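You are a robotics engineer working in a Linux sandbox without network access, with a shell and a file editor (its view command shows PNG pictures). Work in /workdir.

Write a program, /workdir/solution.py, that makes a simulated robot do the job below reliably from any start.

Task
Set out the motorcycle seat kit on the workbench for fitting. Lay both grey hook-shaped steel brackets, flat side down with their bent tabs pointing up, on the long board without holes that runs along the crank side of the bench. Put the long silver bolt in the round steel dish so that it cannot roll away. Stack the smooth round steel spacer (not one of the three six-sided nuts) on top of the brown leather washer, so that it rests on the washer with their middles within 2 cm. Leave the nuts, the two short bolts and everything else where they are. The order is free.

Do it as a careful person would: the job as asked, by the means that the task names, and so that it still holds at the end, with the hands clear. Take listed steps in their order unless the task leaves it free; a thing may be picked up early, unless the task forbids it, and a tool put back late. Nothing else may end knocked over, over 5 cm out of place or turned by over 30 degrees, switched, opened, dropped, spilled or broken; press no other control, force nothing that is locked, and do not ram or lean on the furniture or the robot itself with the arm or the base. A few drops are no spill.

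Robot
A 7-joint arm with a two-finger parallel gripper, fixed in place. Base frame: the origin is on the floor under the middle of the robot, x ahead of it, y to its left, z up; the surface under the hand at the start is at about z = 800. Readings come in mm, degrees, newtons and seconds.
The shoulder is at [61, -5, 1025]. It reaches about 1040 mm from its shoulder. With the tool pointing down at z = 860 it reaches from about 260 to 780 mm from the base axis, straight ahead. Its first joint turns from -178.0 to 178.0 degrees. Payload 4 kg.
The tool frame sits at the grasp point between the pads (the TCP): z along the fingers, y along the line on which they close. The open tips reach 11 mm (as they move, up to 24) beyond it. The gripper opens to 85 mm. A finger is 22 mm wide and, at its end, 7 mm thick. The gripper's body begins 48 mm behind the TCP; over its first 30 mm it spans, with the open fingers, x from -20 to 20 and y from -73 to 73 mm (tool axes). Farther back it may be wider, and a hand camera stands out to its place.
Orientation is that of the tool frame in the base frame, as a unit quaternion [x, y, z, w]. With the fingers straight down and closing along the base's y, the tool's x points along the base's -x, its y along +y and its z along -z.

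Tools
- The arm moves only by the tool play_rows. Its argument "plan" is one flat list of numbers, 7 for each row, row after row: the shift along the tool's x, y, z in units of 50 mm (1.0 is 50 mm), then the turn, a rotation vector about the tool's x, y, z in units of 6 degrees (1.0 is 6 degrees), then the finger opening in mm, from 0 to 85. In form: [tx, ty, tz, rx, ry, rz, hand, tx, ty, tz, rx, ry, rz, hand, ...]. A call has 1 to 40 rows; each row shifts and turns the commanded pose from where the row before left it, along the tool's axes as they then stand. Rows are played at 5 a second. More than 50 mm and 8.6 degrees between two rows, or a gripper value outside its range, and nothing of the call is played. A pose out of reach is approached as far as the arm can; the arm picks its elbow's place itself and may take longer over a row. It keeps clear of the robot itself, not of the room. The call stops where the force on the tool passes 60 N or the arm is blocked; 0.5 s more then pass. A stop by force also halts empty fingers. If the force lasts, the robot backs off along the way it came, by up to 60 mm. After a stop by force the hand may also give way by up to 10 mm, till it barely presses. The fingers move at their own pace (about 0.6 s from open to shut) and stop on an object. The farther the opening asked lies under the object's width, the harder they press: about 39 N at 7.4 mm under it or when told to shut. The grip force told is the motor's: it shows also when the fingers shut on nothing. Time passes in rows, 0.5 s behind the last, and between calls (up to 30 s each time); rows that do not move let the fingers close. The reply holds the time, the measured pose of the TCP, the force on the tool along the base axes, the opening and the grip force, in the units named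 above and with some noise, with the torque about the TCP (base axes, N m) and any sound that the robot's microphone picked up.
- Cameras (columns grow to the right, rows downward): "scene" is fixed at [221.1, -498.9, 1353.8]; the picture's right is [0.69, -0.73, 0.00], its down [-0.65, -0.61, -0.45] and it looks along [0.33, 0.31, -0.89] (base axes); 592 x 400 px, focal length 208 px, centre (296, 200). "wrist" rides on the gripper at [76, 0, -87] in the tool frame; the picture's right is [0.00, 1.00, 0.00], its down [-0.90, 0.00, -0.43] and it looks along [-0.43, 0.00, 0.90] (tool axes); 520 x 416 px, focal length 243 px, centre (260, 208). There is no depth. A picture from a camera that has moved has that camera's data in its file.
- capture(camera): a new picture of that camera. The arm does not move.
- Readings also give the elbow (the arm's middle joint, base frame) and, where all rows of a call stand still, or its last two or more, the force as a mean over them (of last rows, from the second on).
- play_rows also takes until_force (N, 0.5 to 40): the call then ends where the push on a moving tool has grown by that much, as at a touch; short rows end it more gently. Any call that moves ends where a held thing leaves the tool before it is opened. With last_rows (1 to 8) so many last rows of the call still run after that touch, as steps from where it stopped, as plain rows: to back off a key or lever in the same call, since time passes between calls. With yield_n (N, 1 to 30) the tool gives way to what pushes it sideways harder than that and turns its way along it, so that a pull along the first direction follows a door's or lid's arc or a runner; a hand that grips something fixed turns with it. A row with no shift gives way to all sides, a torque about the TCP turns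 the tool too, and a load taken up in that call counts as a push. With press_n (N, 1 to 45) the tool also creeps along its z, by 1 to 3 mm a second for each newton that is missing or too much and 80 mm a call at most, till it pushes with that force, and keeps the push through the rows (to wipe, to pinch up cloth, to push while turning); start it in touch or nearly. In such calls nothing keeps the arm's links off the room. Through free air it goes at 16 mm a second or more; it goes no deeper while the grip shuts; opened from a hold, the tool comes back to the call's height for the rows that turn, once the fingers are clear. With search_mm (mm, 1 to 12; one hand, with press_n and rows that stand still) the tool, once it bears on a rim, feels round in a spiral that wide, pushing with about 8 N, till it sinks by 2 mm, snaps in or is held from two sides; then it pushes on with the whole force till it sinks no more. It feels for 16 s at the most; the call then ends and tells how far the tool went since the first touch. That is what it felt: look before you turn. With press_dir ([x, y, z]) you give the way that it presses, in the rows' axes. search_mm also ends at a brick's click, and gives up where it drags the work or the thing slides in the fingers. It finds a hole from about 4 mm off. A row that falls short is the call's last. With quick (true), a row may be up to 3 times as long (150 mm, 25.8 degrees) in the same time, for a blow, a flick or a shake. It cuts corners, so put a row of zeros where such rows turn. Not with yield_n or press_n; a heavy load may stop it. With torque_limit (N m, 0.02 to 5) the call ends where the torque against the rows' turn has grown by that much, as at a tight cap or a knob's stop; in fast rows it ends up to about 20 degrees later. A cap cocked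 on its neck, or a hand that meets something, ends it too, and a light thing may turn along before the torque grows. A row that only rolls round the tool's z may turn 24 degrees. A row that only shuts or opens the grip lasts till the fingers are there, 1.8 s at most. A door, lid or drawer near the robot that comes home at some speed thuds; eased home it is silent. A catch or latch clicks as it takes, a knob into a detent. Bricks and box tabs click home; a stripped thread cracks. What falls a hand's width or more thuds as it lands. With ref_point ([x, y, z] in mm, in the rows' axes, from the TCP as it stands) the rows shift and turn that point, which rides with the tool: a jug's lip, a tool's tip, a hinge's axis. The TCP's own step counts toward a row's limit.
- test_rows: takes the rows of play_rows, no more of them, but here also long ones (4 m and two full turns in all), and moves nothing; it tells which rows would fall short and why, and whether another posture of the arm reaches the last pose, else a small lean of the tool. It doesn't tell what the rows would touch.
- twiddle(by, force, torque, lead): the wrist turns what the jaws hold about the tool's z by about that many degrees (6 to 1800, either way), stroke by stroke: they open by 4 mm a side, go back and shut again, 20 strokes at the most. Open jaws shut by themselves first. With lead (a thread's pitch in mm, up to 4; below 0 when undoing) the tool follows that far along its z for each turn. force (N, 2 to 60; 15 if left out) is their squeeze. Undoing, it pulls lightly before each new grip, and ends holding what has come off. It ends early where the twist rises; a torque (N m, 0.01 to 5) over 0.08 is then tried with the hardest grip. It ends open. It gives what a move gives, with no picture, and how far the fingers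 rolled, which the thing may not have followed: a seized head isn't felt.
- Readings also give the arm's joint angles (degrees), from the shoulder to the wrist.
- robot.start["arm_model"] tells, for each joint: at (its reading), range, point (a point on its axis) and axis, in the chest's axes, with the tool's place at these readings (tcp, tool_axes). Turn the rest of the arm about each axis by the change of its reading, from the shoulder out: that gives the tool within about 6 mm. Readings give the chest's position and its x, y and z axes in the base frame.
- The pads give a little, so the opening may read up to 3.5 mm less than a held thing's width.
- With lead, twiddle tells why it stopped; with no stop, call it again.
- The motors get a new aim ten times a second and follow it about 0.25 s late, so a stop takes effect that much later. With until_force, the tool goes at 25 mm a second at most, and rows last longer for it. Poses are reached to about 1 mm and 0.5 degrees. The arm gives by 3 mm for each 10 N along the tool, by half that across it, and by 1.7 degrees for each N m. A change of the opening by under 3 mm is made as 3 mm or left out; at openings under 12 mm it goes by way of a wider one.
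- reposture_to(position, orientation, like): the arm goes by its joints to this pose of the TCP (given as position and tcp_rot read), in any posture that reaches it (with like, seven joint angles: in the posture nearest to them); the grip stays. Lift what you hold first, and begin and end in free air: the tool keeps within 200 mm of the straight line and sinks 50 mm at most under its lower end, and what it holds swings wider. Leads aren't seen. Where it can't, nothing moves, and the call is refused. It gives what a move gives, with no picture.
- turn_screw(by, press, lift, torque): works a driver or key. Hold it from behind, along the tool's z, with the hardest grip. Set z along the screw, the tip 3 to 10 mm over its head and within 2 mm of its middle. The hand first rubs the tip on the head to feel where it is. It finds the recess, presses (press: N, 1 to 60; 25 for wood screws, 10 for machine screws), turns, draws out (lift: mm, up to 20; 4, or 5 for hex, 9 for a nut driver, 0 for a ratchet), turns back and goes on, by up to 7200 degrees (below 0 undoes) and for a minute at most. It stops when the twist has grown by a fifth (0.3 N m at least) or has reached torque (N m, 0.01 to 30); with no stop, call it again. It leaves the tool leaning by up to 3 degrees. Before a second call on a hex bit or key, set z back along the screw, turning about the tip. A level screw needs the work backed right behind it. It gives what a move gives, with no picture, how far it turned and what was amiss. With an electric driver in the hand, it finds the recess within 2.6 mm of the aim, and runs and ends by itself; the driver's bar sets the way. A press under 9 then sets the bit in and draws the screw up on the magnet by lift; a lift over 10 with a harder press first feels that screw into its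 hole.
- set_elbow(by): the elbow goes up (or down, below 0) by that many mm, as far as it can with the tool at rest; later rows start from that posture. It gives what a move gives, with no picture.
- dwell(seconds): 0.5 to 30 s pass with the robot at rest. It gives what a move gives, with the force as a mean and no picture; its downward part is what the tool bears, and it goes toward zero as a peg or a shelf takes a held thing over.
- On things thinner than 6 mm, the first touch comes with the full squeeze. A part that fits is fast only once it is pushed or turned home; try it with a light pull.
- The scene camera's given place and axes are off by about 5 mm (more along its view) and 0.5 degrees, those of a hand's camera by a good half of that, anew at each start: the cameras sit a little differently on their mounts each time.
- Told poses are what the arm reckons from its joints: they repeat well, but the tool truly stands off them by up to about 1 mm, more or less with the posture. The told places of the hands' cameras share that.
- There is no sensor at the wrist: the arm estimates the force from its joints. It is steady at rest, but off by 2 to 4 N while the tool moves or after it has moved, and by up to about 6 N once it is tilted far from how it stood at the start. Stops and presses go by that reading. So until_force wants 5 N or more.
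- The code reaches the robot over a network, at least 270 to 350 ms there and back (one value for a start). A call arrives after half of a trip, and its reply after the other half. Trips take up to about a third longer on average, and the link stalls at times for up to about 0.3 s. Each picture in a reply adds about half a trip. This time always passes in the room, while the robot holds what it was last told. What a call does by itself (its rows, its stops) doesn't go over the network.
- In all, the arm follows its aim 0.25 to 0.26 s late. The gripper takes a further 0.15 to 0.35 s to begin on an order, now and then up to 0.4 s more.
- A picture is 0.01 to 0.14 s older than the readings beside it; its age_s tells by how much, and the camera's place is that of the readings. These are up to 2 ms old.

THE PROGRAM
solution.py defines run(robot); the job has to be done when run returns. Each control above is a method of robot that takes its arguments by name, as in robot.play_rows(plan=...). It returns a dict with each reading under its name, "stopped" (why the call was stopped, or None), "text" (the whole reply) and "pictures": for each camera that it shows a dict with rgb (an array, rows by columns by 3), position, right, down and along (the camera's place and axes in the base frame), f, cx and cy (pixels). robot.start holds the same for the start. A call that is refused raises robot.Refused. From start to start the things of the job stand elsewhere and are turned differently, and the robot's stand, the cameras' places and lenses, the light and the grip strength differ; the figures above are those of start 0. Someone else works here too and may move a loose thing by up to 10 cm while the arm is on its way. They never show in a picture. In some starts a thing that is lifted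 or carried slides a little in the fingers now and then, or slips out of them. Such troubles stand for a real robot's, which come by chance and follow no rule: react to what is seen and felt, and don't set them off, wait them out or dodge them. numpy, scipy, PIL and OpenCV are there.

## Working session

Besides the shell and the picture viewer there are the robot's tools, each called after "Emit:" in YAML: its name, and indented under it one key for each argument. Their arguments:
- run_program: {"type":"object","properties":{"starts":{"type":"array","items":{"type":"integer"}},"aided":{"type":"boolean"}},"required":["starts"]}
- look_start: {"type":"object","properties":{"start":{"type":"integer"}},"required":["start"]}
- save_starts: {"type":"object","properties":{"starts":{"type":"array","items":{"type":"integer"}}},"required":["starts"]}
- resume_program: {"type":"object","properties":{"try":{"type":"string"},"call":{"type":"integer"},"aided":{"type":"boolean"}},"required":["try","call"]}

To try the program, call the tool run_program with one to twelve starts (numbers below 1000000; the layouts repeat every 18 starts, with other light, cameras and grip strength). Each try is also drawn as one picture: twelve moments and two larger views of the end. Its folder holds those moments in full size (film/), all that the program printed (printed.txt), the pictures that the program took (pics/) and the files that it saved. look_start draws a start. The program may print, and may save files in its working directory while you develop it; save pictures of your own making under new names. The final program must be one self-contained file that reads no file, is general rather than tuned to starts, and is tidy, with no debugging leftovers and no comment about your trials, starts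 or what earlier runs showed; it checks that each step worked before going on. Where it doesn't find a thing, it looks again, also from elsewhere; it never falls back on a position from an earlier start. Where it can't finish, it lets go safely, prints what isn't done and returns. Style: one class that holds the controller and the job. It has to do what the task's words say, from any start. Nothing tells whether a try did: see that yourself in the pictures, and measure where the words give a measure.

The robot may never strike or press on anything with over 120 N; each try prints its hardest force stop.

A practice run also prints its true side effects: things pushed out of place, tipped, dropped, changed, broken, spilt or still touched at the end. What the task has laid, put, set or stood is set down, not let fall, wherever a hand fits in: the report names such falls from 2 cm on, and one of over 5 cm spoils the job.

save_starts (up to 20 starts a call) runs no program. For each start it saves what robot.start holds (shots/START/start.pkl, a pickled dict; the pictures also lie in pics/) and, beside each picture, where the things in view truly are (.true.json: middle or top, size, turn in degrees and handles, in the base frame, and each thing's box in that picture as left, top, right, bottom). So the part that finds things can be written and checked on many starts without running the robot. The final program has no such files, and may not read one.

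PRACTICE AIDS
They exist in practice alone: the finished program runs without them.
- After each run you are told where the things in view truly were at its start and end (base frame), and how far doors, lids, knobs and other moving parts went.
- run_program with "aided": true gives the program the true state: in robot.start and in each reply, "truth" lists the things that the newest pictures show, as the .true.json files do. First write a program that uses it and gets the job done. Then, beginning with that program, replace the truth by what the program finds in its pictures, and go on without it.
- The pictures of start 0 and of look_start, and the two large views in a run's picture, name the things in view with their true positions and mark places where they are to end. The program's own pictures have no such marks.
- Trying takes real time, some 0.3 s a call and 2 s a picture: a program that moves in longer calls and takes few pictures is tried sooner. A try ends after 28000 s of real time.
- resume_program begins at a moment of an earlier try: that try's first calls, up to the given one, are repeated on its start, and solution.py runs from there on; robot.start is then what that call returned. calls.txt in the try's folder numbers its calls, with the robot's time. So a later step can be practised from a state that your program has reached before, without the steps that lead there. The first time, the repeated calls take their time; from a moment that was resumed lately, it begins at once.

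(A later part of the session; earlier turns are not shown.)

View /workdir/tmp/m.png

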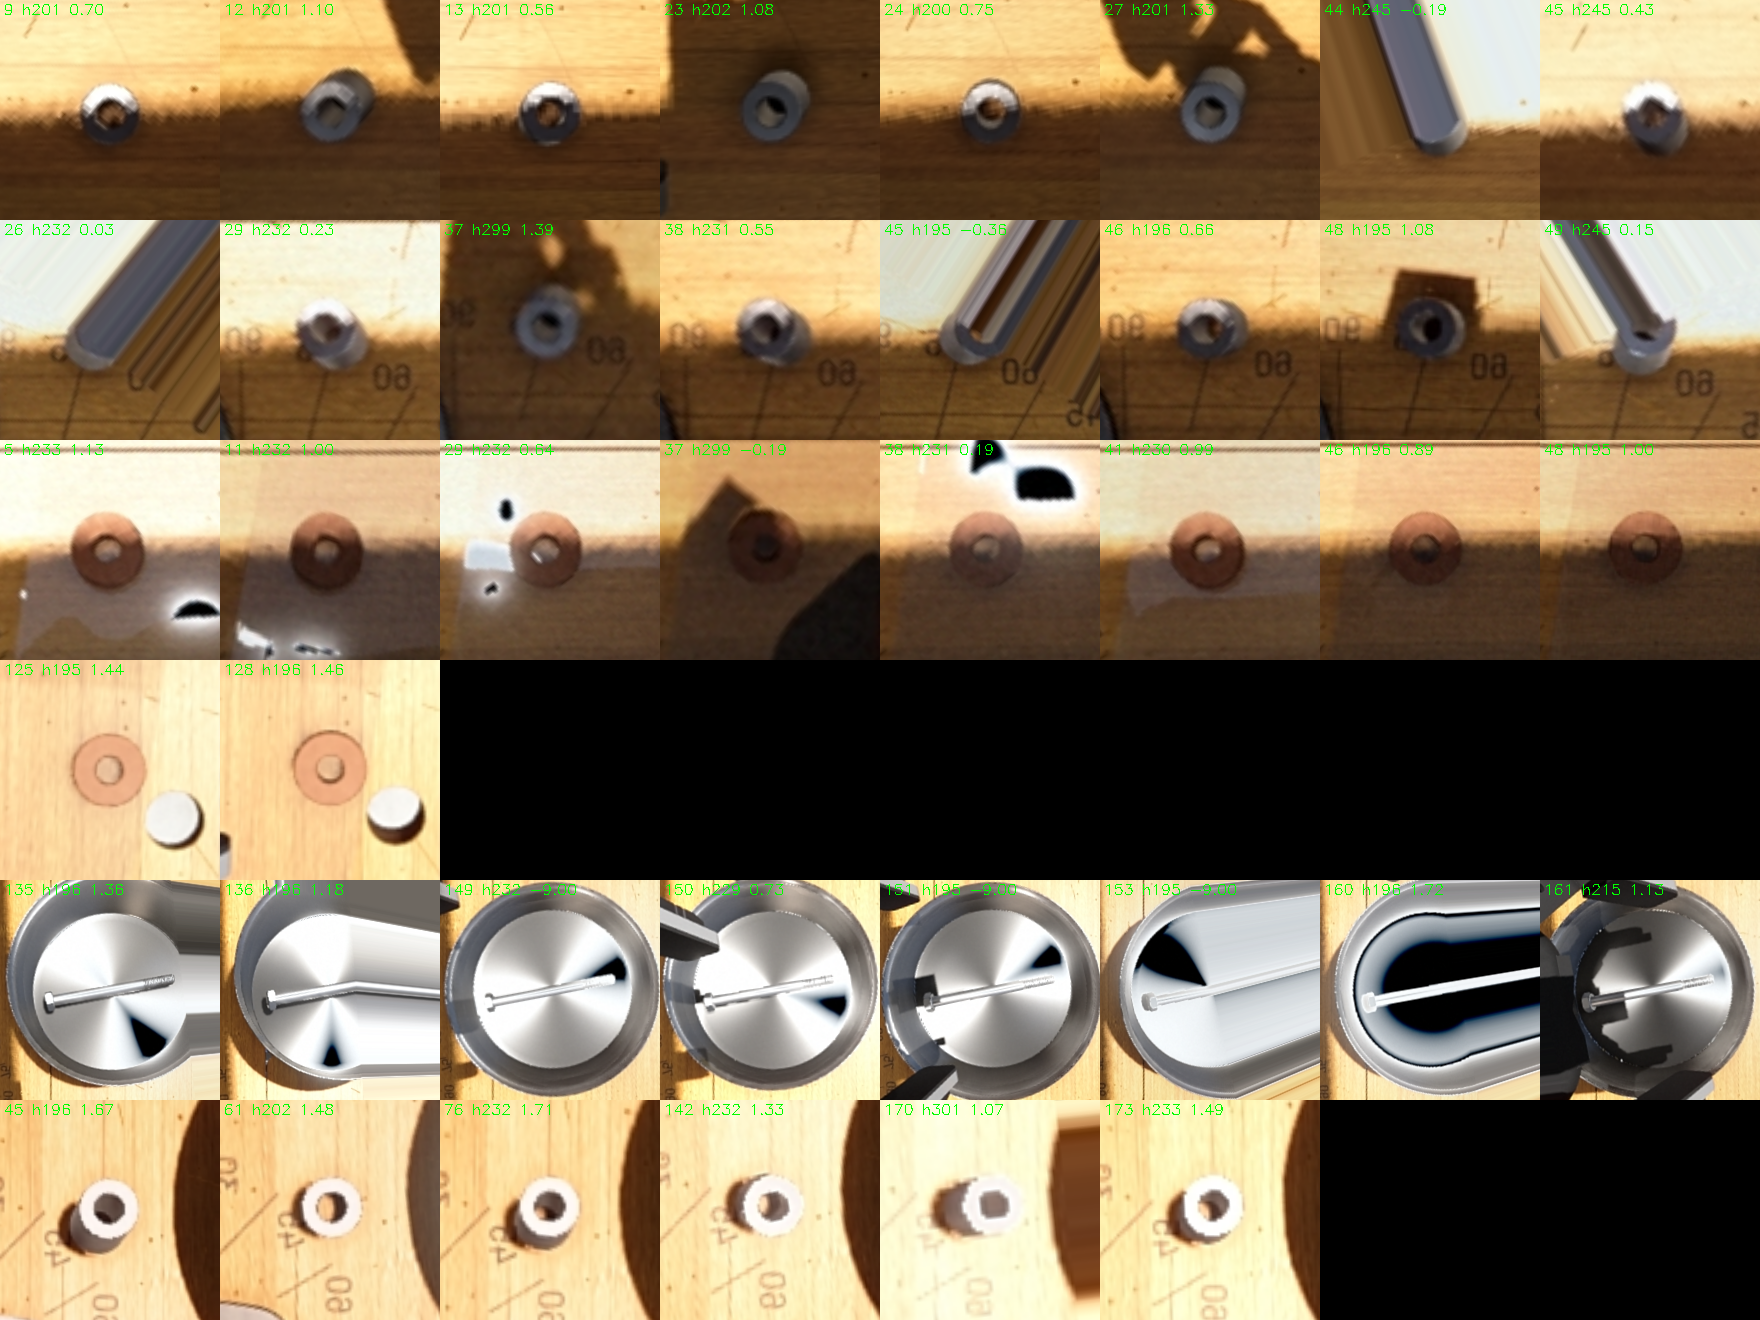

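```bash
cd /workdir; wc -l tmp/main.py; sed -n 1,330p tmp/main.py
```

```text
904 tmp/main.py
"""Sets out the seat kit: both brackets on the plain board, the bolt in the dish, the spacer on the washer.

Lengths are in mm and angles in degrees; heights count from the bench top. Everything is found with the
wrist camera, by fitting outlines to pictures that are redrawn as seen from straight above.

A hand pose is [x, y, z, heading, lean, side]: the heading points from the fingers to the camera, the lean
swings the fingertips that way, and the side tilts them along the line on which they close.
"""
from itertools import combinations, product
from types import SimpleNamespace as Record

import cv2
import numpy as np
from scipy import ndimage
from scipy.interpolate import CubicSpline
from scipy.optimize import least_squares, minimize
from scipy.spatial.transform import Rotation

BENCH_Z = 800.0
BOARD_WIDTH, BENCH_WIDTH = 260.0, 850.0
SHOULDER = np.array([60.0, 0.0, 1025.0])
WRIST_TO_TCP = 309.5
STRETCH = (268.0, 712.0)                    # usable distances from the shoulder to the wrist
CAMERA = np.array([76.0, 0.0, -87.0])       # in the tool frame
OPEN = 85.0

HOVER, CARRY = 70.0, 26.0                   # room under the fingertips: empty, and with a part
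OVERVIEW, SCAN, CLOSE = 470.0, 300.0, 190.0  # camera heights
CELL, MAP_HALF = 10.0, 1200.0               # the map of the bench
TRIES, LOOKS = 6, 40                        # for each part, and for each search

# What the left finger hides in the wrist picture, in pixels; the right one is its mirror image.
FINGER_OPEN = [(0, 305), (75, 300), (115, 250), (140, 236), (188, 236), (190, 285), (165, 345), (260, 345),
               (260, 416), (0, 416)]
FINGER_SHUT = [(0, 380), (135, 275), (175, 275), (190, 224), (260, 224), (260, 416), (0, 416)]


def unit(angle):
    return np.stack([np.cos(np.radians(angle)), np.sin(np.radians(angle))], -1)


def bearing(vector):
    return np.degrees(np.arctan2(vector[..., 1], vector[..., 0]))


def length(vector):
    return np.linalg.norm(vector, axis=-1)


def wrap(angle):
    return (angle + 180) % 360 - 180


def turned(points, angle):
    cos, sin = unit(angle)
    return np.asarray(points, float) @ np.array([[cos, sin], [-sin, cos]])


def azimuth(point):
    return bearing(point[:2] - SHOULDER[:2])


def tool_axes(heading, lean, side):
    return Rotation.from_euler("ZYX", [heading, -lean, side + 180], degrees=True).as_matrix()


def raised(pose, by):
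    return pose + [0, 0, by, 0, 0, 0]


def circles(*radii, count=24):
    return np.vstack([radius * unit(np.arange(count) * 360 / count) for radius in radii])


def strokes(*lines):
    """Cuts polylines (2D or 3D) into an array of 3D segments."""
    lines = [np.pad(np.asarray(line, float), ((0, 0), (0, 3 - len(line[0])))) for line in lines]
    return np.vstack([np.stack([line[:-1], line[1:]], 1) for line in lines])


def arc(radius, start=0, end=360, count=24):
    return radius * unit(np.linspace(start, end, count + 1))


# A shape tells how a thing looks, what room it takes and how it is held, all about its own middle:
#   level, edges          height of the face that is seen, and its outline (with heights above that face)
#   colour, inner, outer  the colour that it has, points on it, and points beside it
#   yaws, grain, accept   turns to try, mm a pixel in the coarse search, and the score of a sure match
#   body                  upright cylinders (x, y, radius, height) that hold it
#   grips                 (x, y, height, heading, extra cost) for the fingertips
#   width, sides          its width between the fingers, and the side tilts that it allows

def bracket_shape(spine, widths):
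    """A flat hook along a spine that runs from its eye to the bend where the tab rises."""
    knots = np.arange(len(spine))
    curve, steps = CubicSpline(knots, np.array(spine)), np.linspace(0, knots[-1], 30)
    middle, way = curve(steps), bearing(curve(steps, 1))
    across, half = unit(way + 90), np.interp(steps, knots, widths)[:, None] / 2
    eye, bend, slope = middle[0], middle[-1], unit(55)
    on_tab = lambda flat: np.c_[bend + turned(flat * [slope[0], 1], way[-1]), flat[:, 0] * slope[1]]
    tab = np.vstack([[(2, -12.75), (8, -12.75), (15, -12.75)], arc(12.75, -90, 90, 6) + [21.5, 0],
                     [(15, 12.75), (8, 12.75), (2, 12.75)]])
    band = lambda margin: np.vstack([middle + across * (half + margin), middle - across * (half + margin),
                                     eye + arc(half[0] + margin, way[0] + 110, way[0] + 250, 7)])
    return Record(
        level=4, colour="steel", inner=band(-4), outer=band(5),
        edges=strokes(middle + across * half, middle - across * half, eye + arc(4.3, count=8),
                      eye + arc(half[0] - 0.8, way[0] + 100, way[0] + 260, 8), on_tab(tab),
                      on_tab(arc(4.5, count=6) + [21.5, 0])),
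        yaws=range(0, 360, 8), grain=3.0, accept=1.1,
        body=[(*point, 14, 4) for point in middle[::3]] + [(*(bend + 10 * unit(way[-1])), 14, 32)],
        grips=[(*(bend + 2 * unit(way[-1])), 2.3, way[-1], 0), (*middle[25], 1.4, way[25], 40),
               (*middle[5], 1.4, way[5], 45)],
        width=26.0, sides=[0])


def bolt_shape(level, colour, accept):
    """A rod of the bolt's length, either way round."""
    sides = lambda y: [np.c_[np.linspace(-42, 42, 22), np.full(22, side)] for side in (-y, y)]
    ends = lambda x, count: [np.c_[np.full(count, end), np.linspace(-3.5, 3.5, count)] for end in (-x, x)]
    return Record(
        level=level, colour=colour, inner=np.vstack(sides(1.8) + ends(47, 5)),
        outer=np.vstack(sides(8) + ends(55, 5)), edges=strokes(*sides(4), *ends(50, 5)),
        yaws=range(0, 180, 5), grain=1.6, accept=accept, body=[(x, 0, 7, 13) for x in range(-44, 45, 8)],
        grips=[(x, 0, 2.6, 0, 0.7 * abs(x)) for x in (0, -14, 14, -30, 30, -43, 43)], width=8.0,
        sides=[0, -8, 8, -15, 15])


def dish_shape(level, radius):
    return Record(
        level=level, colour="steel", inner=circles(0.6 * radius, radius - 8, count=90),
        outer=circles(radius + 10, count=90), edges=strokes(arc(radius, count=90)), yaws=[0], grain=2.0, accept=1.0,
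        body=[(*point, 5, level) for point in circles(radius - 4, count=60)])


def ring_shape(level, radius, bore, colour, accept):
    return Record(
        level=level, colour=colour, inner=circles(bore + 1.7, radius - 1.7), outer=circles(radius + 3, radius + 4.5),
        edges=strokes(arc(radius), arc(bore)), yaws=[0], grain=1.0, accept=accept, radius=radius, bore=bore,
        body=[(0, 0, radius + 1, level)], grips=[(0, 0, 3.5, heading, 0) for heading in range(0, 180, 15)],
        width=2 * radius, sides=[0, -8, 8])


SHAPES = {
    "narrow bracket": bracket_shape(
        [(-41.5, 14.2), (-34.7, 1.5), (-27.8, -11.1), (-19, -22.3), (-6.4, -29), (8, -28.6), (19.9, -20.6),
         (27.8, -8.8), (33.5, 4.4), (39.3, 17.6)], [25, 25, 25, 26, 27, 26.5, 25.5, 25.5, 25.5, 25.5]),
    "wide bracket": bracket_shape(
        [(39.2, 32), (41, 16.8), (42.8, 1.5), (41.9, -13.8), (33.7, -26.7), (20.2, -34.2), (5, -34.4),
         (-9, -28), (-22.5, -20.6), (-36, -13.5)], [28, 28.5, 28, 27.3, 25.5, 25, 26, 26, 26, 26]),
    "long bolt": bolt_shape(5.5, "steel", 0.65),
    "bolt in dish": bolt_shape(18, None, 0.54),
    "dish": dish_shape(42, 74.5),
    "washer": ring_shape(5, 12, 4.5, "leather", 0.95),
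    "spacer": ring_shape(11, 9, 4.3, "steel", 0.85),
    "spacer on washer": ring_shape(16, 9, 4.3, "steel", 0.9),
}
TWIN = {"narrow bracket": "wide bracket", "wide bracket": "narrow bracket"}
SEAT = {"narrow bracket": "board", "wide bracket": "board", "long bolt": "dish", "spacer": "washer"}
SEAT_HEIGHT = {"board": 0.0, "dish": 13.0, "washer": 5.0}


class KitJob:
    def __init__(self, robot):
        self.robot = robot
        self.state = robot.start
        self.pose = self.measured_pose()        # the pose that was last commanded
        self.opening = OPEN
        self.home = self.pose[:2].copy()
        self.mount = np.zeros(6)                # shift and turn of the camera on its mount
        self.pictures = []
        self.things = {}                        # name -> its latest sure sighting
        self.lost = {}                          # name -> (first picture that counts, where to begin looking)
        self.bumps = []                         # cylinders for what the fingers have met
        self.held = None
        self.board = None                       # for each cell, its distance from the plain board's edge
        self.bench = False                      # the cells that the board's place tells to be bench
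        steps = np.arange(-MAP_HALF, MAP_HALF, CELL)
        self.cells = np.stack(np.meshgrid(steps, steps), -1)

    # ---- The job ----

    def run(self):
        done = dict.fromkeys(SEAT, False)
        try:
            self.survey()
            for name in SEAT:
                done[name] = self.set_out(name)
            for name in SEAT:
                done[name] = self.is_in_place(name) or self.set_out(name)
        except self.robot.Refused as refusal:
            print("The robot refused a call:", refusal)
        self.withdraw()
        for name in SEAT:
            if not done[name]:
                print(f"Not done: the {name} is not seen at its place ({SEAT[name]}).")
        if all(done.values()):
            print("The kit is set out.")

    def survey(self):
        """Maps the bench, finds the board and the kit, and calibrates the camera on the way."""
        self.straighten()
        self.look(self.home, OVERVIEW)
        for _ in range(2):
            while self.explore(OVERVIEW, self.home, self.pictures):
                pass
            self.find_board()
        for name in ("dish", "narrow bracket", "wide bracket", "long bolt", "washer", "spacer"):
            self.locate(name)
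        offset = self.kit_middle() - SHOULDER[:2]
        for roll in (-70, 70):
            self.look(SHOULDER[:2] + offset * min(1, 580 / length(offset)), 245, roll)
        self.calibrate()

    def set_out(self, name):
        """Brings a part to its place, beginning afresh after a slip or when something has moved."""
        for _ in range(TRIES):
            if not self.locate(name):
                return False
            goal = self.goal_for(name)
            if goal is None:
                return False
            if not self.pick(name, goal):
                continue
            placed = self.deliver(goal)
            if (placed or SEAT[name] != "board") and self.is_in_place(name):
                return True
        return False

    def goal_for(self, name):
        """The middle of the part's seat, or the nearest free place well inside the board."""
        if SEAT[name] != "board":
            return self.things[SEAT[name]].xy if self.locate(SEAT[name]) else None
        if not self.find_board():
            return None
        free = (self.board >= 105) & (abs(length(self.cells - SHOULDER[:2]) - 460) <= 185)
        for other, thing in self.things.items():
            if other != name:
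                free &= length(self.cells - thing.xy) >= 160
        places = self.cells[free]
        return places[np.argmin(length(places - self.things[name].xy))] if len(places) else None

    def is_in_place(self, name):
        """Takes a new look and tells whether the part lies as it should."""
        if name == "spacer":
            return self.is_stacked()
        subject = "dish" if name == "long bolt" else name
        if subject in self.things:
            self.forget(subject)
            self.locate(subject)
        elif subject in self.lost:
            self.locate(subject)
        seen = self.things.get(subject)
        if seen is None:
            return False
        if name == "long bolt":
            return bool(self.spot(seen.picture, "bolt in dish", seen.xy, 30)
                        or self.spot(self.look(seen.xy + 40 * unit(azimuth(seen.xy) + 90), 230, 40),
                                     "bolt in dish", seen.xy, 30))
        return self.board is not None and self.board[self.cell_of(seen.xy)] >= 70

    def is_stacked(self):
        """The spacer is seen where the washer lay, and the washer has not slid out from under it."""
        washer = self.things.get("washer")
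        if washer is None:
            return False
        leather = lambda picture, xy, radius: self.sample(self.detail(picture, xy, 30, SEAT_HEIGHT["washer"]),
                                                          "leather", xy + circles(radius, count=48))
        for roll in (0, 50):
            picture = self.look(washer.xy + (roll / 2) * unit(azimuth(washer.xy) + 90), CLOSE, roll)
            bare = self.spot(picture, "washer", washer.xy, 150)
            if bare:
                self.things["washer"] = bare
                return False
            spacer = self.spot(picture, "spacer on washer", washer.xy, 10)
            if spacer:
                around = ndimage.uniform_filter1d(leather(picture, spacer.xy, 21), 3, mode="wrap")
                return around.max() < np.median(leather(washer.picture, washer.xy, 8)) - 0.14
        return False

    def withdraw(self):
        """Sets down what may still be held, and leaves the hand open and clear."""
        try:
            if self.held:
                self.put_back()
            self.move(np.r_[self.pose[:2], max(self.pose[2], BENCH_Z + 150), self.pose[3:]])
            self.set_fingers(OPEN)
        except self.robot.Refused as refusal:
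            print("The hand could not withdraw:", refusal)

    # ---- Picking and placing ----

    def pick(self, name, goal):
        shape, thing = SHAPES[name], self.things[name]
        grip, gape = self.plan_grip(name, goal)
        arrived = grip is not None and self.travel(raised(grip, HOVER))
        self.forget(name)
        seen = arrived and self.spot(self.capture(), name, thing.xy, 12, 0.7)
        if not seen:
            return False
        twist = wrap(2 * (seen.yaw - thing.yaw)) / 2 if len(shape.yaws) > 1 else 0
        if abs(twist) > 10:
            return False
        grip = np.r_[seen.xy + turned(grip[:2] - thing.xy, twist), grip[2], grip[3] + twist, grip[4:]]

        self.move(raised(grip, HOVER), gape)
        if self.feel_down(grip, 50) > 2:
            self.bumps += [(*tip[:2], 6, 4) for tip in self.hand_points(grip, gape)[:2]]
        else:
            self.set_fingers(0)
            if -4 < self.state["width"] - shape.width < (8 if name == "long bolt" else 4):
                self.held = Record(name=name, grip=self.pose.copy(), xy=seen.xy)
                return True
        self.release(gape)
        return False

    def deliver(self, goal):
        """Carries the held part to its place and sets it down. If that fails, the hand ends empty too."""
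        name = self.held.name
        seat = SEAT[name]
        for attempt in range(5):
            landing, _ = self.plan_landing(name, self.held.grip, self.held.xy, goal)
            if landing is None:
                break
            if seat != "board":
                back = 110 if attempt == 2 else 45
                if not self.carry(landing - np.r_[back * unit(landing[3]), 0, 0, 0, 0]):
                    break
                picture = self.capture()
                seen = self.spot(picture, seat, goal, 12, 0.7) or self.spot(picture, seat, goal, 140, 0.8)
```

```bash
cd /workdir; sed -n 330,660p tmp/main.py
```

```text
                seen = self.spot(picture, seat, goal, 12, 0.7) or self.spot(picture, seat, goal, 140, 0.8)
                if not seen:
                    continue
                shift, goal = seen.xy - goal, seen.xy
                self.things[seat] = seen
                if length(shift) > 12:
                    continue
                landing[:2] += shift
            if not self.carry(landing):
                break
            if self.set_down(landing):
                self.forget(name, goal)
                return True
            if seat == "board":
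                break
        if not self.is_holding():
            self.forget(name, self.pose[:2].copy())
            self.let_go()
        else:
            self.put_back()
            if seat != "board":
                self.forget(seat)
        return False

    def put_back(self):
        self.carry(self.held.grip)
        self.feel_down(np.r_[self.pose[:2], self.held.grip[2] + 1, self.pose[3:]], 20)
        self.let_go()

    def set_down(self, landing):
        """Lowers the part and lets go if it got there. The light washer is not pressed on: it would skid."""
        if SEAT[self.held.name] == "washer":
            height = self.feel_down(raised(landing, 1), 20)
        else:
            height = self.feel_down(landing, 20, beyond=10)
        if not (self.is_holding() and abs(height) < 8):
            return False
        self.let_go()
        return True

    def let_go(self):
        self.held = None
        self.release(self.state["width"] + 13)

    def release(self, gape):
        self.set_fingers(gape)
        clear = BENCH_Z + HOVER + 25
        self.move(raised(self.pose, max(clear - self.pose[2], 0)), step=20)
        self.set_fingers(OPEN)

    def is_holding(self):
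        return self.state["width"] > SHAPES[self.held.name].width - 4.5

    def carry(self, pose):
        """Takes the held part to a place over this pose: low, but over whatever stands along the way."""
        shape = SHAPES[self.held.name]
        body = np.array(shape.body)
        reach = (length(body[:, :2]) + body[:, 2]).max() + length(self.held.grip[:2] - self.held.xy) + 20
        path = self.route(np.r_[pose[:2], self.pose[2], pose[3:]], 28)
        room = np.full(len(path), CARRY)
        for x, y, radius, height in self.obstacles():
            beyond = np.maximum(length(path[:, :2] - [x, y]) - radius - reach, 0)
            room = np.maximum(room, height + 10 - 0.6 * beyond)
        if SEAT[self.held.name] == "dish":
            room[:] = room.max()
        path[:, 2] = self.held.grip[2] + room
        for leg in (self.route(np.r_[self.pose[:2], path[0, 2], self.pose[3:]], 8), path):
            if not (self.follow(leg) or (not self.state["stopped"] and self.move(self.pose))):
                return False
        return self.is_holding()

    def feel_down(self, pose, start, beyond=0):
        """Goes down to a pose, or beyond it, but stops at a touch. Gives the height over the pose at the end."""
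        self.move(raised(pose, start), step=20)
        for force in (6, 11):
            heights = np.r_[np.arange(50, 14, -4), np.arange(13.5, -beyond, -1.5), -beyond]
            path = [raised(pose, height) for height in heights if height < self.pose[2] - pose[2]]
            if not path or self.follow(path, until_force=force) or self.pose[2] - pose[2] < 2:
                break
        return self.pose[2] - pose[2]

    # ---- Planning ----

    def plan_grip(self, name, goal):
        """The hand pose and finger opening that take the part best and let it be set down at the goal."""
        shape, thing = SHAPES[name], self.things[name]
        on_washer = name == "spacer" and length(thing.xy - goal) < 24
        obstacles = self.obstacles(name, "washer" if on_washer else name)
        view = self.detail(thing.picture, thing.xy, 100, 5)
        options = []
        for site, flip, lean, side in product(shape.grips, (0, 180), range(0, 46, 5), shape.sides):
            height, way, cost = site[2:]
            axes = tool_axes(thing.yaw + way + flip, lean, side)
            tip = axes @ [-5.5 * min(lean / 20, 1), 0, self.tip_reach(shape.width)]
            lowest = abs(axes[2]) @ [11, shape.width / 2 + 7, self.tip_reach(shape.width)] + 2.5 * on_washer
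            pose = np.r_[thing.xy + turned(site[:2], thing.yaw) - tip[:2], BENCH_Z + height + lowest,
                         thing.yaw + way + flip, lean, side]
            if not self.can_reach(pose):
                continue
            cost += lean + 3 * abs(side) + 0.03 * abs(wrap(pose[3] - azimuth(pose)))
            for gape, tightness in ((shape.width + 15, 0), (shape.width + 9, 15)):
                clearance, crowding = self.crowding(pose, gape, obstacles, view)
                if clearance > -3:
                    options.append((cost + tightness + crowding, pose, gape))
        best, least = (None, None), np.inf
        for cost, pose, gape in sorted(options, key=lambda option: option[0]):
            if cost >= least - 5:
                break
            cost += self.plan_landing(name, pose, thing.xy, goal)[1]
            if cost < least:
                best, least = (pose, gape), cost
        return best

    def plan_landing(self, name, grip, xy, goal):
        """The pose that sets down at the goal what `grip` took at xy, as level as it lay, and its cost."""
        seat = SEAT[name]
        obstacles = self.obstacles(name, "washer" if seat == "washer" else name)
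        view = None
        best, least = None, np.inf
        for heading in azimuth(goal) + np.arange(-120, 121, 15):
            pose = np.r_[goal + turned(grip[:2] - xy, heading - grip[3]), grip[2] + SEAT_HEIGHT[seat], heading,
                         grip[4:]]
            if not self.can_reach(pose):
                continue
            if view is None and seat == "washer":
                view = self.detail(self.things[seat].picture, goal, 50, 5)
            cost = (0.02 * abs(wrap(heading - grip[3])) + 0.03 * abs(wrap(heading - azimuth(goal)))
                    + self.crowding(pose, SHAPES[name].width + 13, obstacles, view)[1])
            if cost < least:
                best, least = pose, cost
        return best, least

    def crowding(self, pose, gape, obstacles, view):
        """The hand's distance from known things, and a cost for that and for fingertips off the bare bench."""
        points = self.hand_points(pose, gape)
        beside = length(points[:, None, :2] - obstacles[:, :2]) - obstacles[:, 2]
        above = points[:, 2:] - BENCH_Z - obstacles[:, 3]
        clearance = np.maximum(beside, above).min(initial=np.inf)
        cost = 10 * max(0, 6 - clearance)
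        if view is not None:
            patches = (points[:6, None, :2] + circles(3, count=6)).reshape(-1, 2)
            cost += 60 * self.sample(view, "clutter", patches).mean()
        return clearance, cost

    def obstacles(self, *but):
        cylinders = list(self.bumps)
        for name, thing in self.things.items():
            if name not in but:
                cylinders += [(*(thing.xy + turned(part[:2], thing.yaw)), *part[2:]) for part in SHAPES[name].body]
        return np.reshape(cylinders, (-1, 4))

    def hand_points(self, pose, gape):
        """Points on the outside of the hand, those of the fingertips first."""
        sections = [(0, 11, gape / 2 + 4), (0, 11, gape / 2 + 7), (14, 11, gape / 2 + 9), (26, 11, gape / 2 + 11),
                    (37, 11, gape / 2 + 14), (45, 16, gape / 2 + 30), (70, 20, 73), (70, 20, 25), (110, 40, 25)]
        points = [(x * depth, y * span, self.tip_reach(gape) - back)
                  for back, depth, span in sections for x in (0, -1, 1) for y in (-1, 1)]
        return pose[:3] + np.array(points) @ tool_axes(*pose[3:]).T

    @staticmethod
    def tip_reach(opening):
        """How far beyond the TCP the fingertips reach as their linkage swings."""
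        return 11 + 0.94 * (np.sqrt(57.15 ** 2 - (opening / 2 - 4.9) ** 2) - 43.04)

    @staticmethod
    def stretch(pose):
        return length(pose[:3] - WRIST_TO_TCP * tool_axes(*pose[3:])[:, 2] - SHOULDER)

    def can_reach(self, pose):
        return (abs(wrap(pose[3] - azimuth(pose))) <= 140 and length(pose[:2] - SHOULDER[:2]) > 220
                and self.stretch(pose) > STRETCH[0] and self.stretch(raised(pose, 50)) < STRETCH[1])

    # ---- Searching ----

    def locate(self, name):
        """Makes sure that a thing's place is known: looks closely at likely spots, and further afield."""
        if name in self.things:
            return True
        first, hint = self.lost.get(name, (0, self.kit_middle()))
        height = CLOSE + SHAPES[name].level
        leads = [Record(xy=hint, grade=1, sure=False)] if name in self.lost else []
        visited, scanned, bar = [], first, 0.7
        visits = lambda lead: sum(length(lead.xy - place) < 25 for place in visited)
        promise = lambda lead: (visits(lead) < 3) * (
            lead.grade - 0.25 * visits(lead) - max(length(lead.xy - hint) - 200, 0) / 600)
        for _ in range(LOOKS):
            bench = self.bench_map(90) & (length(self.cells - SHOULDER[:2]) < 980)
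            for picture in self.pictures[scanned:]:
                leads += [lead for lead in self.sightings(picture, name) if bench[self.cell_of(lead.xy)]]
            scanned = len(self.pictures)
            sure = [lead for lead in leads if lead.sure]
            if sure:
                self.things[name] = max(sure, key=lambda lead: lead.grade)
                return True
            lead = max(leads, key=promise, default=None)
            if lead and promise(lead) >= bar:
                count = visits(lead)
                self.look(lead.xy + 35 * min(count, 1) * unit(140 * count), height, (0, 50, -50)[count])
                visited.append(lead.xy)
                leads = [other for other in leads if length(other.xy - lead.xy) >= 25]
            elif any(self.explore(level, hint, self.pictures[first:]) for level in (SCAN, CLOSE)) or bar > 0.3:
                bar = max(0.85 * bar, 0.25)
            else:
                break
        self.forget(name, hint)
        return False

    def forget(self, name, hint=None):
        """Drops what is known of a thing; the next search for it begins at the hint, or where it was."""
        thing = self.things.pop(name, None)
        if hint is None:
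            hint = thing.xy if thing else self.lost[name][1]
        self.lost[name] = (len(self.pictures), hint)

    def kit_middle(self):
        return np.mean([thing.xy for thing in self.things.values()] or [self.home], 0)

    def explore(self, height, hint, pictures):
        """Looks at a part of the bench near the hint that these pictures don't yet show from this height."""
        radius = length(self.cells - SHOULDER[:2])
        unseen = (self.bench_map(30) | (self.wood_map() == 0)) & (radius > 230) & (radius < 950)
        stands = self.bench_map(0) & (radius > 280) & (radius < 880)
        for picture in pictures:
            if picture.height < height + 60:
                near = length(self.cells - picture.aim)
                unseen &= ~(ndimage.binary_erosion(picture.shown, iterations=2) & (near < 0.8 * height))
                stands &= near > 0.4 * height
        gain = ndimage.gaussian_filter(unseen.astype(float), 0.25 * height / CELL) * stands
        worth = np.where(gain > 0.3, gain * np.exp(-length(self.cells - hint) / height), 0)
        if not worth.any():
            return False
        self.look(self.cells.reshape(-1, 2)[worth.argmax()], height)
        return True

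    def wood_map(self):
        """For each cell: above 0 for bare wood, below 0 for anything else, 0 where no picture tells."""
        return np.sign(sum(picture.wood for picture in self.pictures))

    def bench_map(self, margin):
        """The cells of the bench top, with its holes and what lies on it, and those within a margin of it."""
        disc = lambda size: cv2.getStructuringElement(cv2.MORPH_ELLIPSE, (size, size))
        bench = cv2.morphologyEx((self.wood_map() > 0).astype(np.uint8), cv2.MORPH_OPEN, disc(9))
        bench = (cv2.morphologyEx(bench, cv2.MORPH_CLOSE, disc(19)) > 0) | (length(self.cells - self.home) < 60)
        return CELL * ndimage.distance_transform_edt(~(bench | self.bench)) <= margin

    def find_board(self):
        """The plain board is the one strip of unbroken wood of its width with none on either side of it."""
        if self.board is not None:
            return True
        wood = self.wood_map().astype(np.float32)
        across = abs(np.arange(-19, 20)) * CELL - BOARD_WIDTH / 2
        inside, flanks = across < -10, (across > 10) & (across < 55)
        profile = inside / inside.sum() - flanks / flanks.sum()
        middle = (len(wood) / 2, len(wood) / 2)
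        best = (0, 0, None)
        for angle in np.arange(0, 180, 1.5):
            upright = cv2.warpAffine(wood, cv2.getRotationMatrix2D(middle, angle, 1), wood.shape)
            score = cv2.sepFilter2D(upright, -1, np.full(45, 1 / 45), profile)
            row, column = np.unravel_index(score.argmax(), score.shape)
            if score[row, column] > best[0]:
                best = (score[row, column], angle, turned(self.cells[row, column], angle))
        score, angle, point = best
        if score < 1.3:
            return False
        along, across = np.moveaxis(turned(self.cells - point, -angle), -1, 0)
        bare = ndimage.median_filter(wood, 5) > 0
        board = bare & (abs(across) <= BOARD_WIDTH / 2)
        self.board = CELL * (ndimage.distance_transform_edt(board) - 0.5)
        beside = bare & (abs(along) < 300) & (abs(across) < 450)
        depth = across * np.sign(across[beside].mean()) + BOARD_WIDTH / 2
        ends = along[self.board > 60]
        self.bench = (depth > 0) & (depth < BENCH_WIDTH) & (along > ends.min() - 60) & (along < ends.max() + 60)
        return True

    @staticmethod
    def cell_of(xy):
        return tuple(np.round(np.clip(xy[::-1] + MAP_HALF, 0, 2 * MAP_HALF - CELL) / CELL).astype(int))

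    # ---- Seeing ----

    def look(self, aim, height, roll=0):
        """Takes a picture from straight over a point, or from as near to that as the arm reaches."""
        way, radius = azimuth(aim), length(aim - SHOULDER[:2])
        upright = 10 if height < 250 else 20
        for lean, turn, back in ((upright, roll, 0), (20, roll / 2, 0), (25, 0, 0), (25, 0, 0.15), (25, 0, 0.3),
                                 (30, 0, 0.4), (35, 0, 0.6), (35, 0, 0.8)):
            eye = np.r_[SHOULDER[:2] + max(radius - back * height, 310) * unit(way), BENCH_Z + height]
            pose = np.r_[eye - tool_axes(way + turn, lean, 0) @ CAMERA, way + turn, lean, 0]
            if self.stretch(pose) < STRETCH[1]:
                break
        self.travel(pose)
        return self.capture(aim)

    def capture(self, aim=None):
        """A new wrist picture. One that is aimed at a point also serves the map and later searches."""
        picture = self.prepared(self.robot.capture(camera="wrist")["pictures"]["wrist"], aim)
        if aim is not None:
            self.pictures.append(picture)
        return picture

    def prepared(self, shot, aim):
        mask = np.zeros(shot["rgb"].shape[:2], np.uint8)
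        mask[2:-2, 2:-2] = 1
        cv2.fillPoly(mask, [np.array(FINGER_OPEN if self.opening == OPEN else FINGER_SHUT)], 0)
        picture = Record(
            rgb=np.asarray(shot["rgb"], np.float32), mask=mask & mask[:, ::-1], eye=np.array(shot["position"], float),
            axes=np.array([shot["right"], shot["down"], shot["along"]], float).T, focus=shot["f"],
            centre=np.array([shot["cx"], shot["cy"]]) - 0.5, height=shot["position"][2] - BENCH_Z, aim=aim,
            matches={})
        view = self.top_view(picture, np.zeros(2), MAP_HALF, 0, CELL)
        red, green, blue = view.rgb.transpose(2, 0, 1)
        warmth = red - blue
        is_wood = (warmth > 0.45 * (view.rgb.mean(-1) + 8)) & (abs(green - blue - 0.6 * warmth) < 0.3 * warmth)
        picture.shown, picture.wood = view.shown, np.where(is_wood, 1.01, -1.0 * (red < 235)) * view.shown
        return picture

    @staticmethod
    def camera(picture, mount):
        """Where the camera truly stood, and its axes."""
        return (picture.eye + picture.axes @ mount[:3],
                picture.axes @ Rotation.from_rotvec(mount[3:], degrees=True).as_matrix())

    def top_view(self, picture, middle, half, level, grain):
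        """Redraws a square of a level plane as seen from straight above, at `grain` mm a pixel."""
        eye, axes = self.camera(picture, self.mount)
        steps, drop = np.arange(-half, half, grain), eye[2] - BENCH_Z - level
        x, y = np.meshgrid(steps + middle[0] - eye[0], steps + middle[1] - eye[1])
        rays = np.stack([x, y, np.full_like(x, -drop)], -1) @ axes
        pixels = (rays[..., :2] / np.maximum(rays[..., 2:], 1) * picture.focus + picture.centre).astype(np.float32)
        coarseness = grain * picture.focus / drop
        rgb = cv2.GaussianBlur(picture.rgb, (0, 0), 0.4 * coarseness) if coarseness > 1.3 else picture.rgb
```

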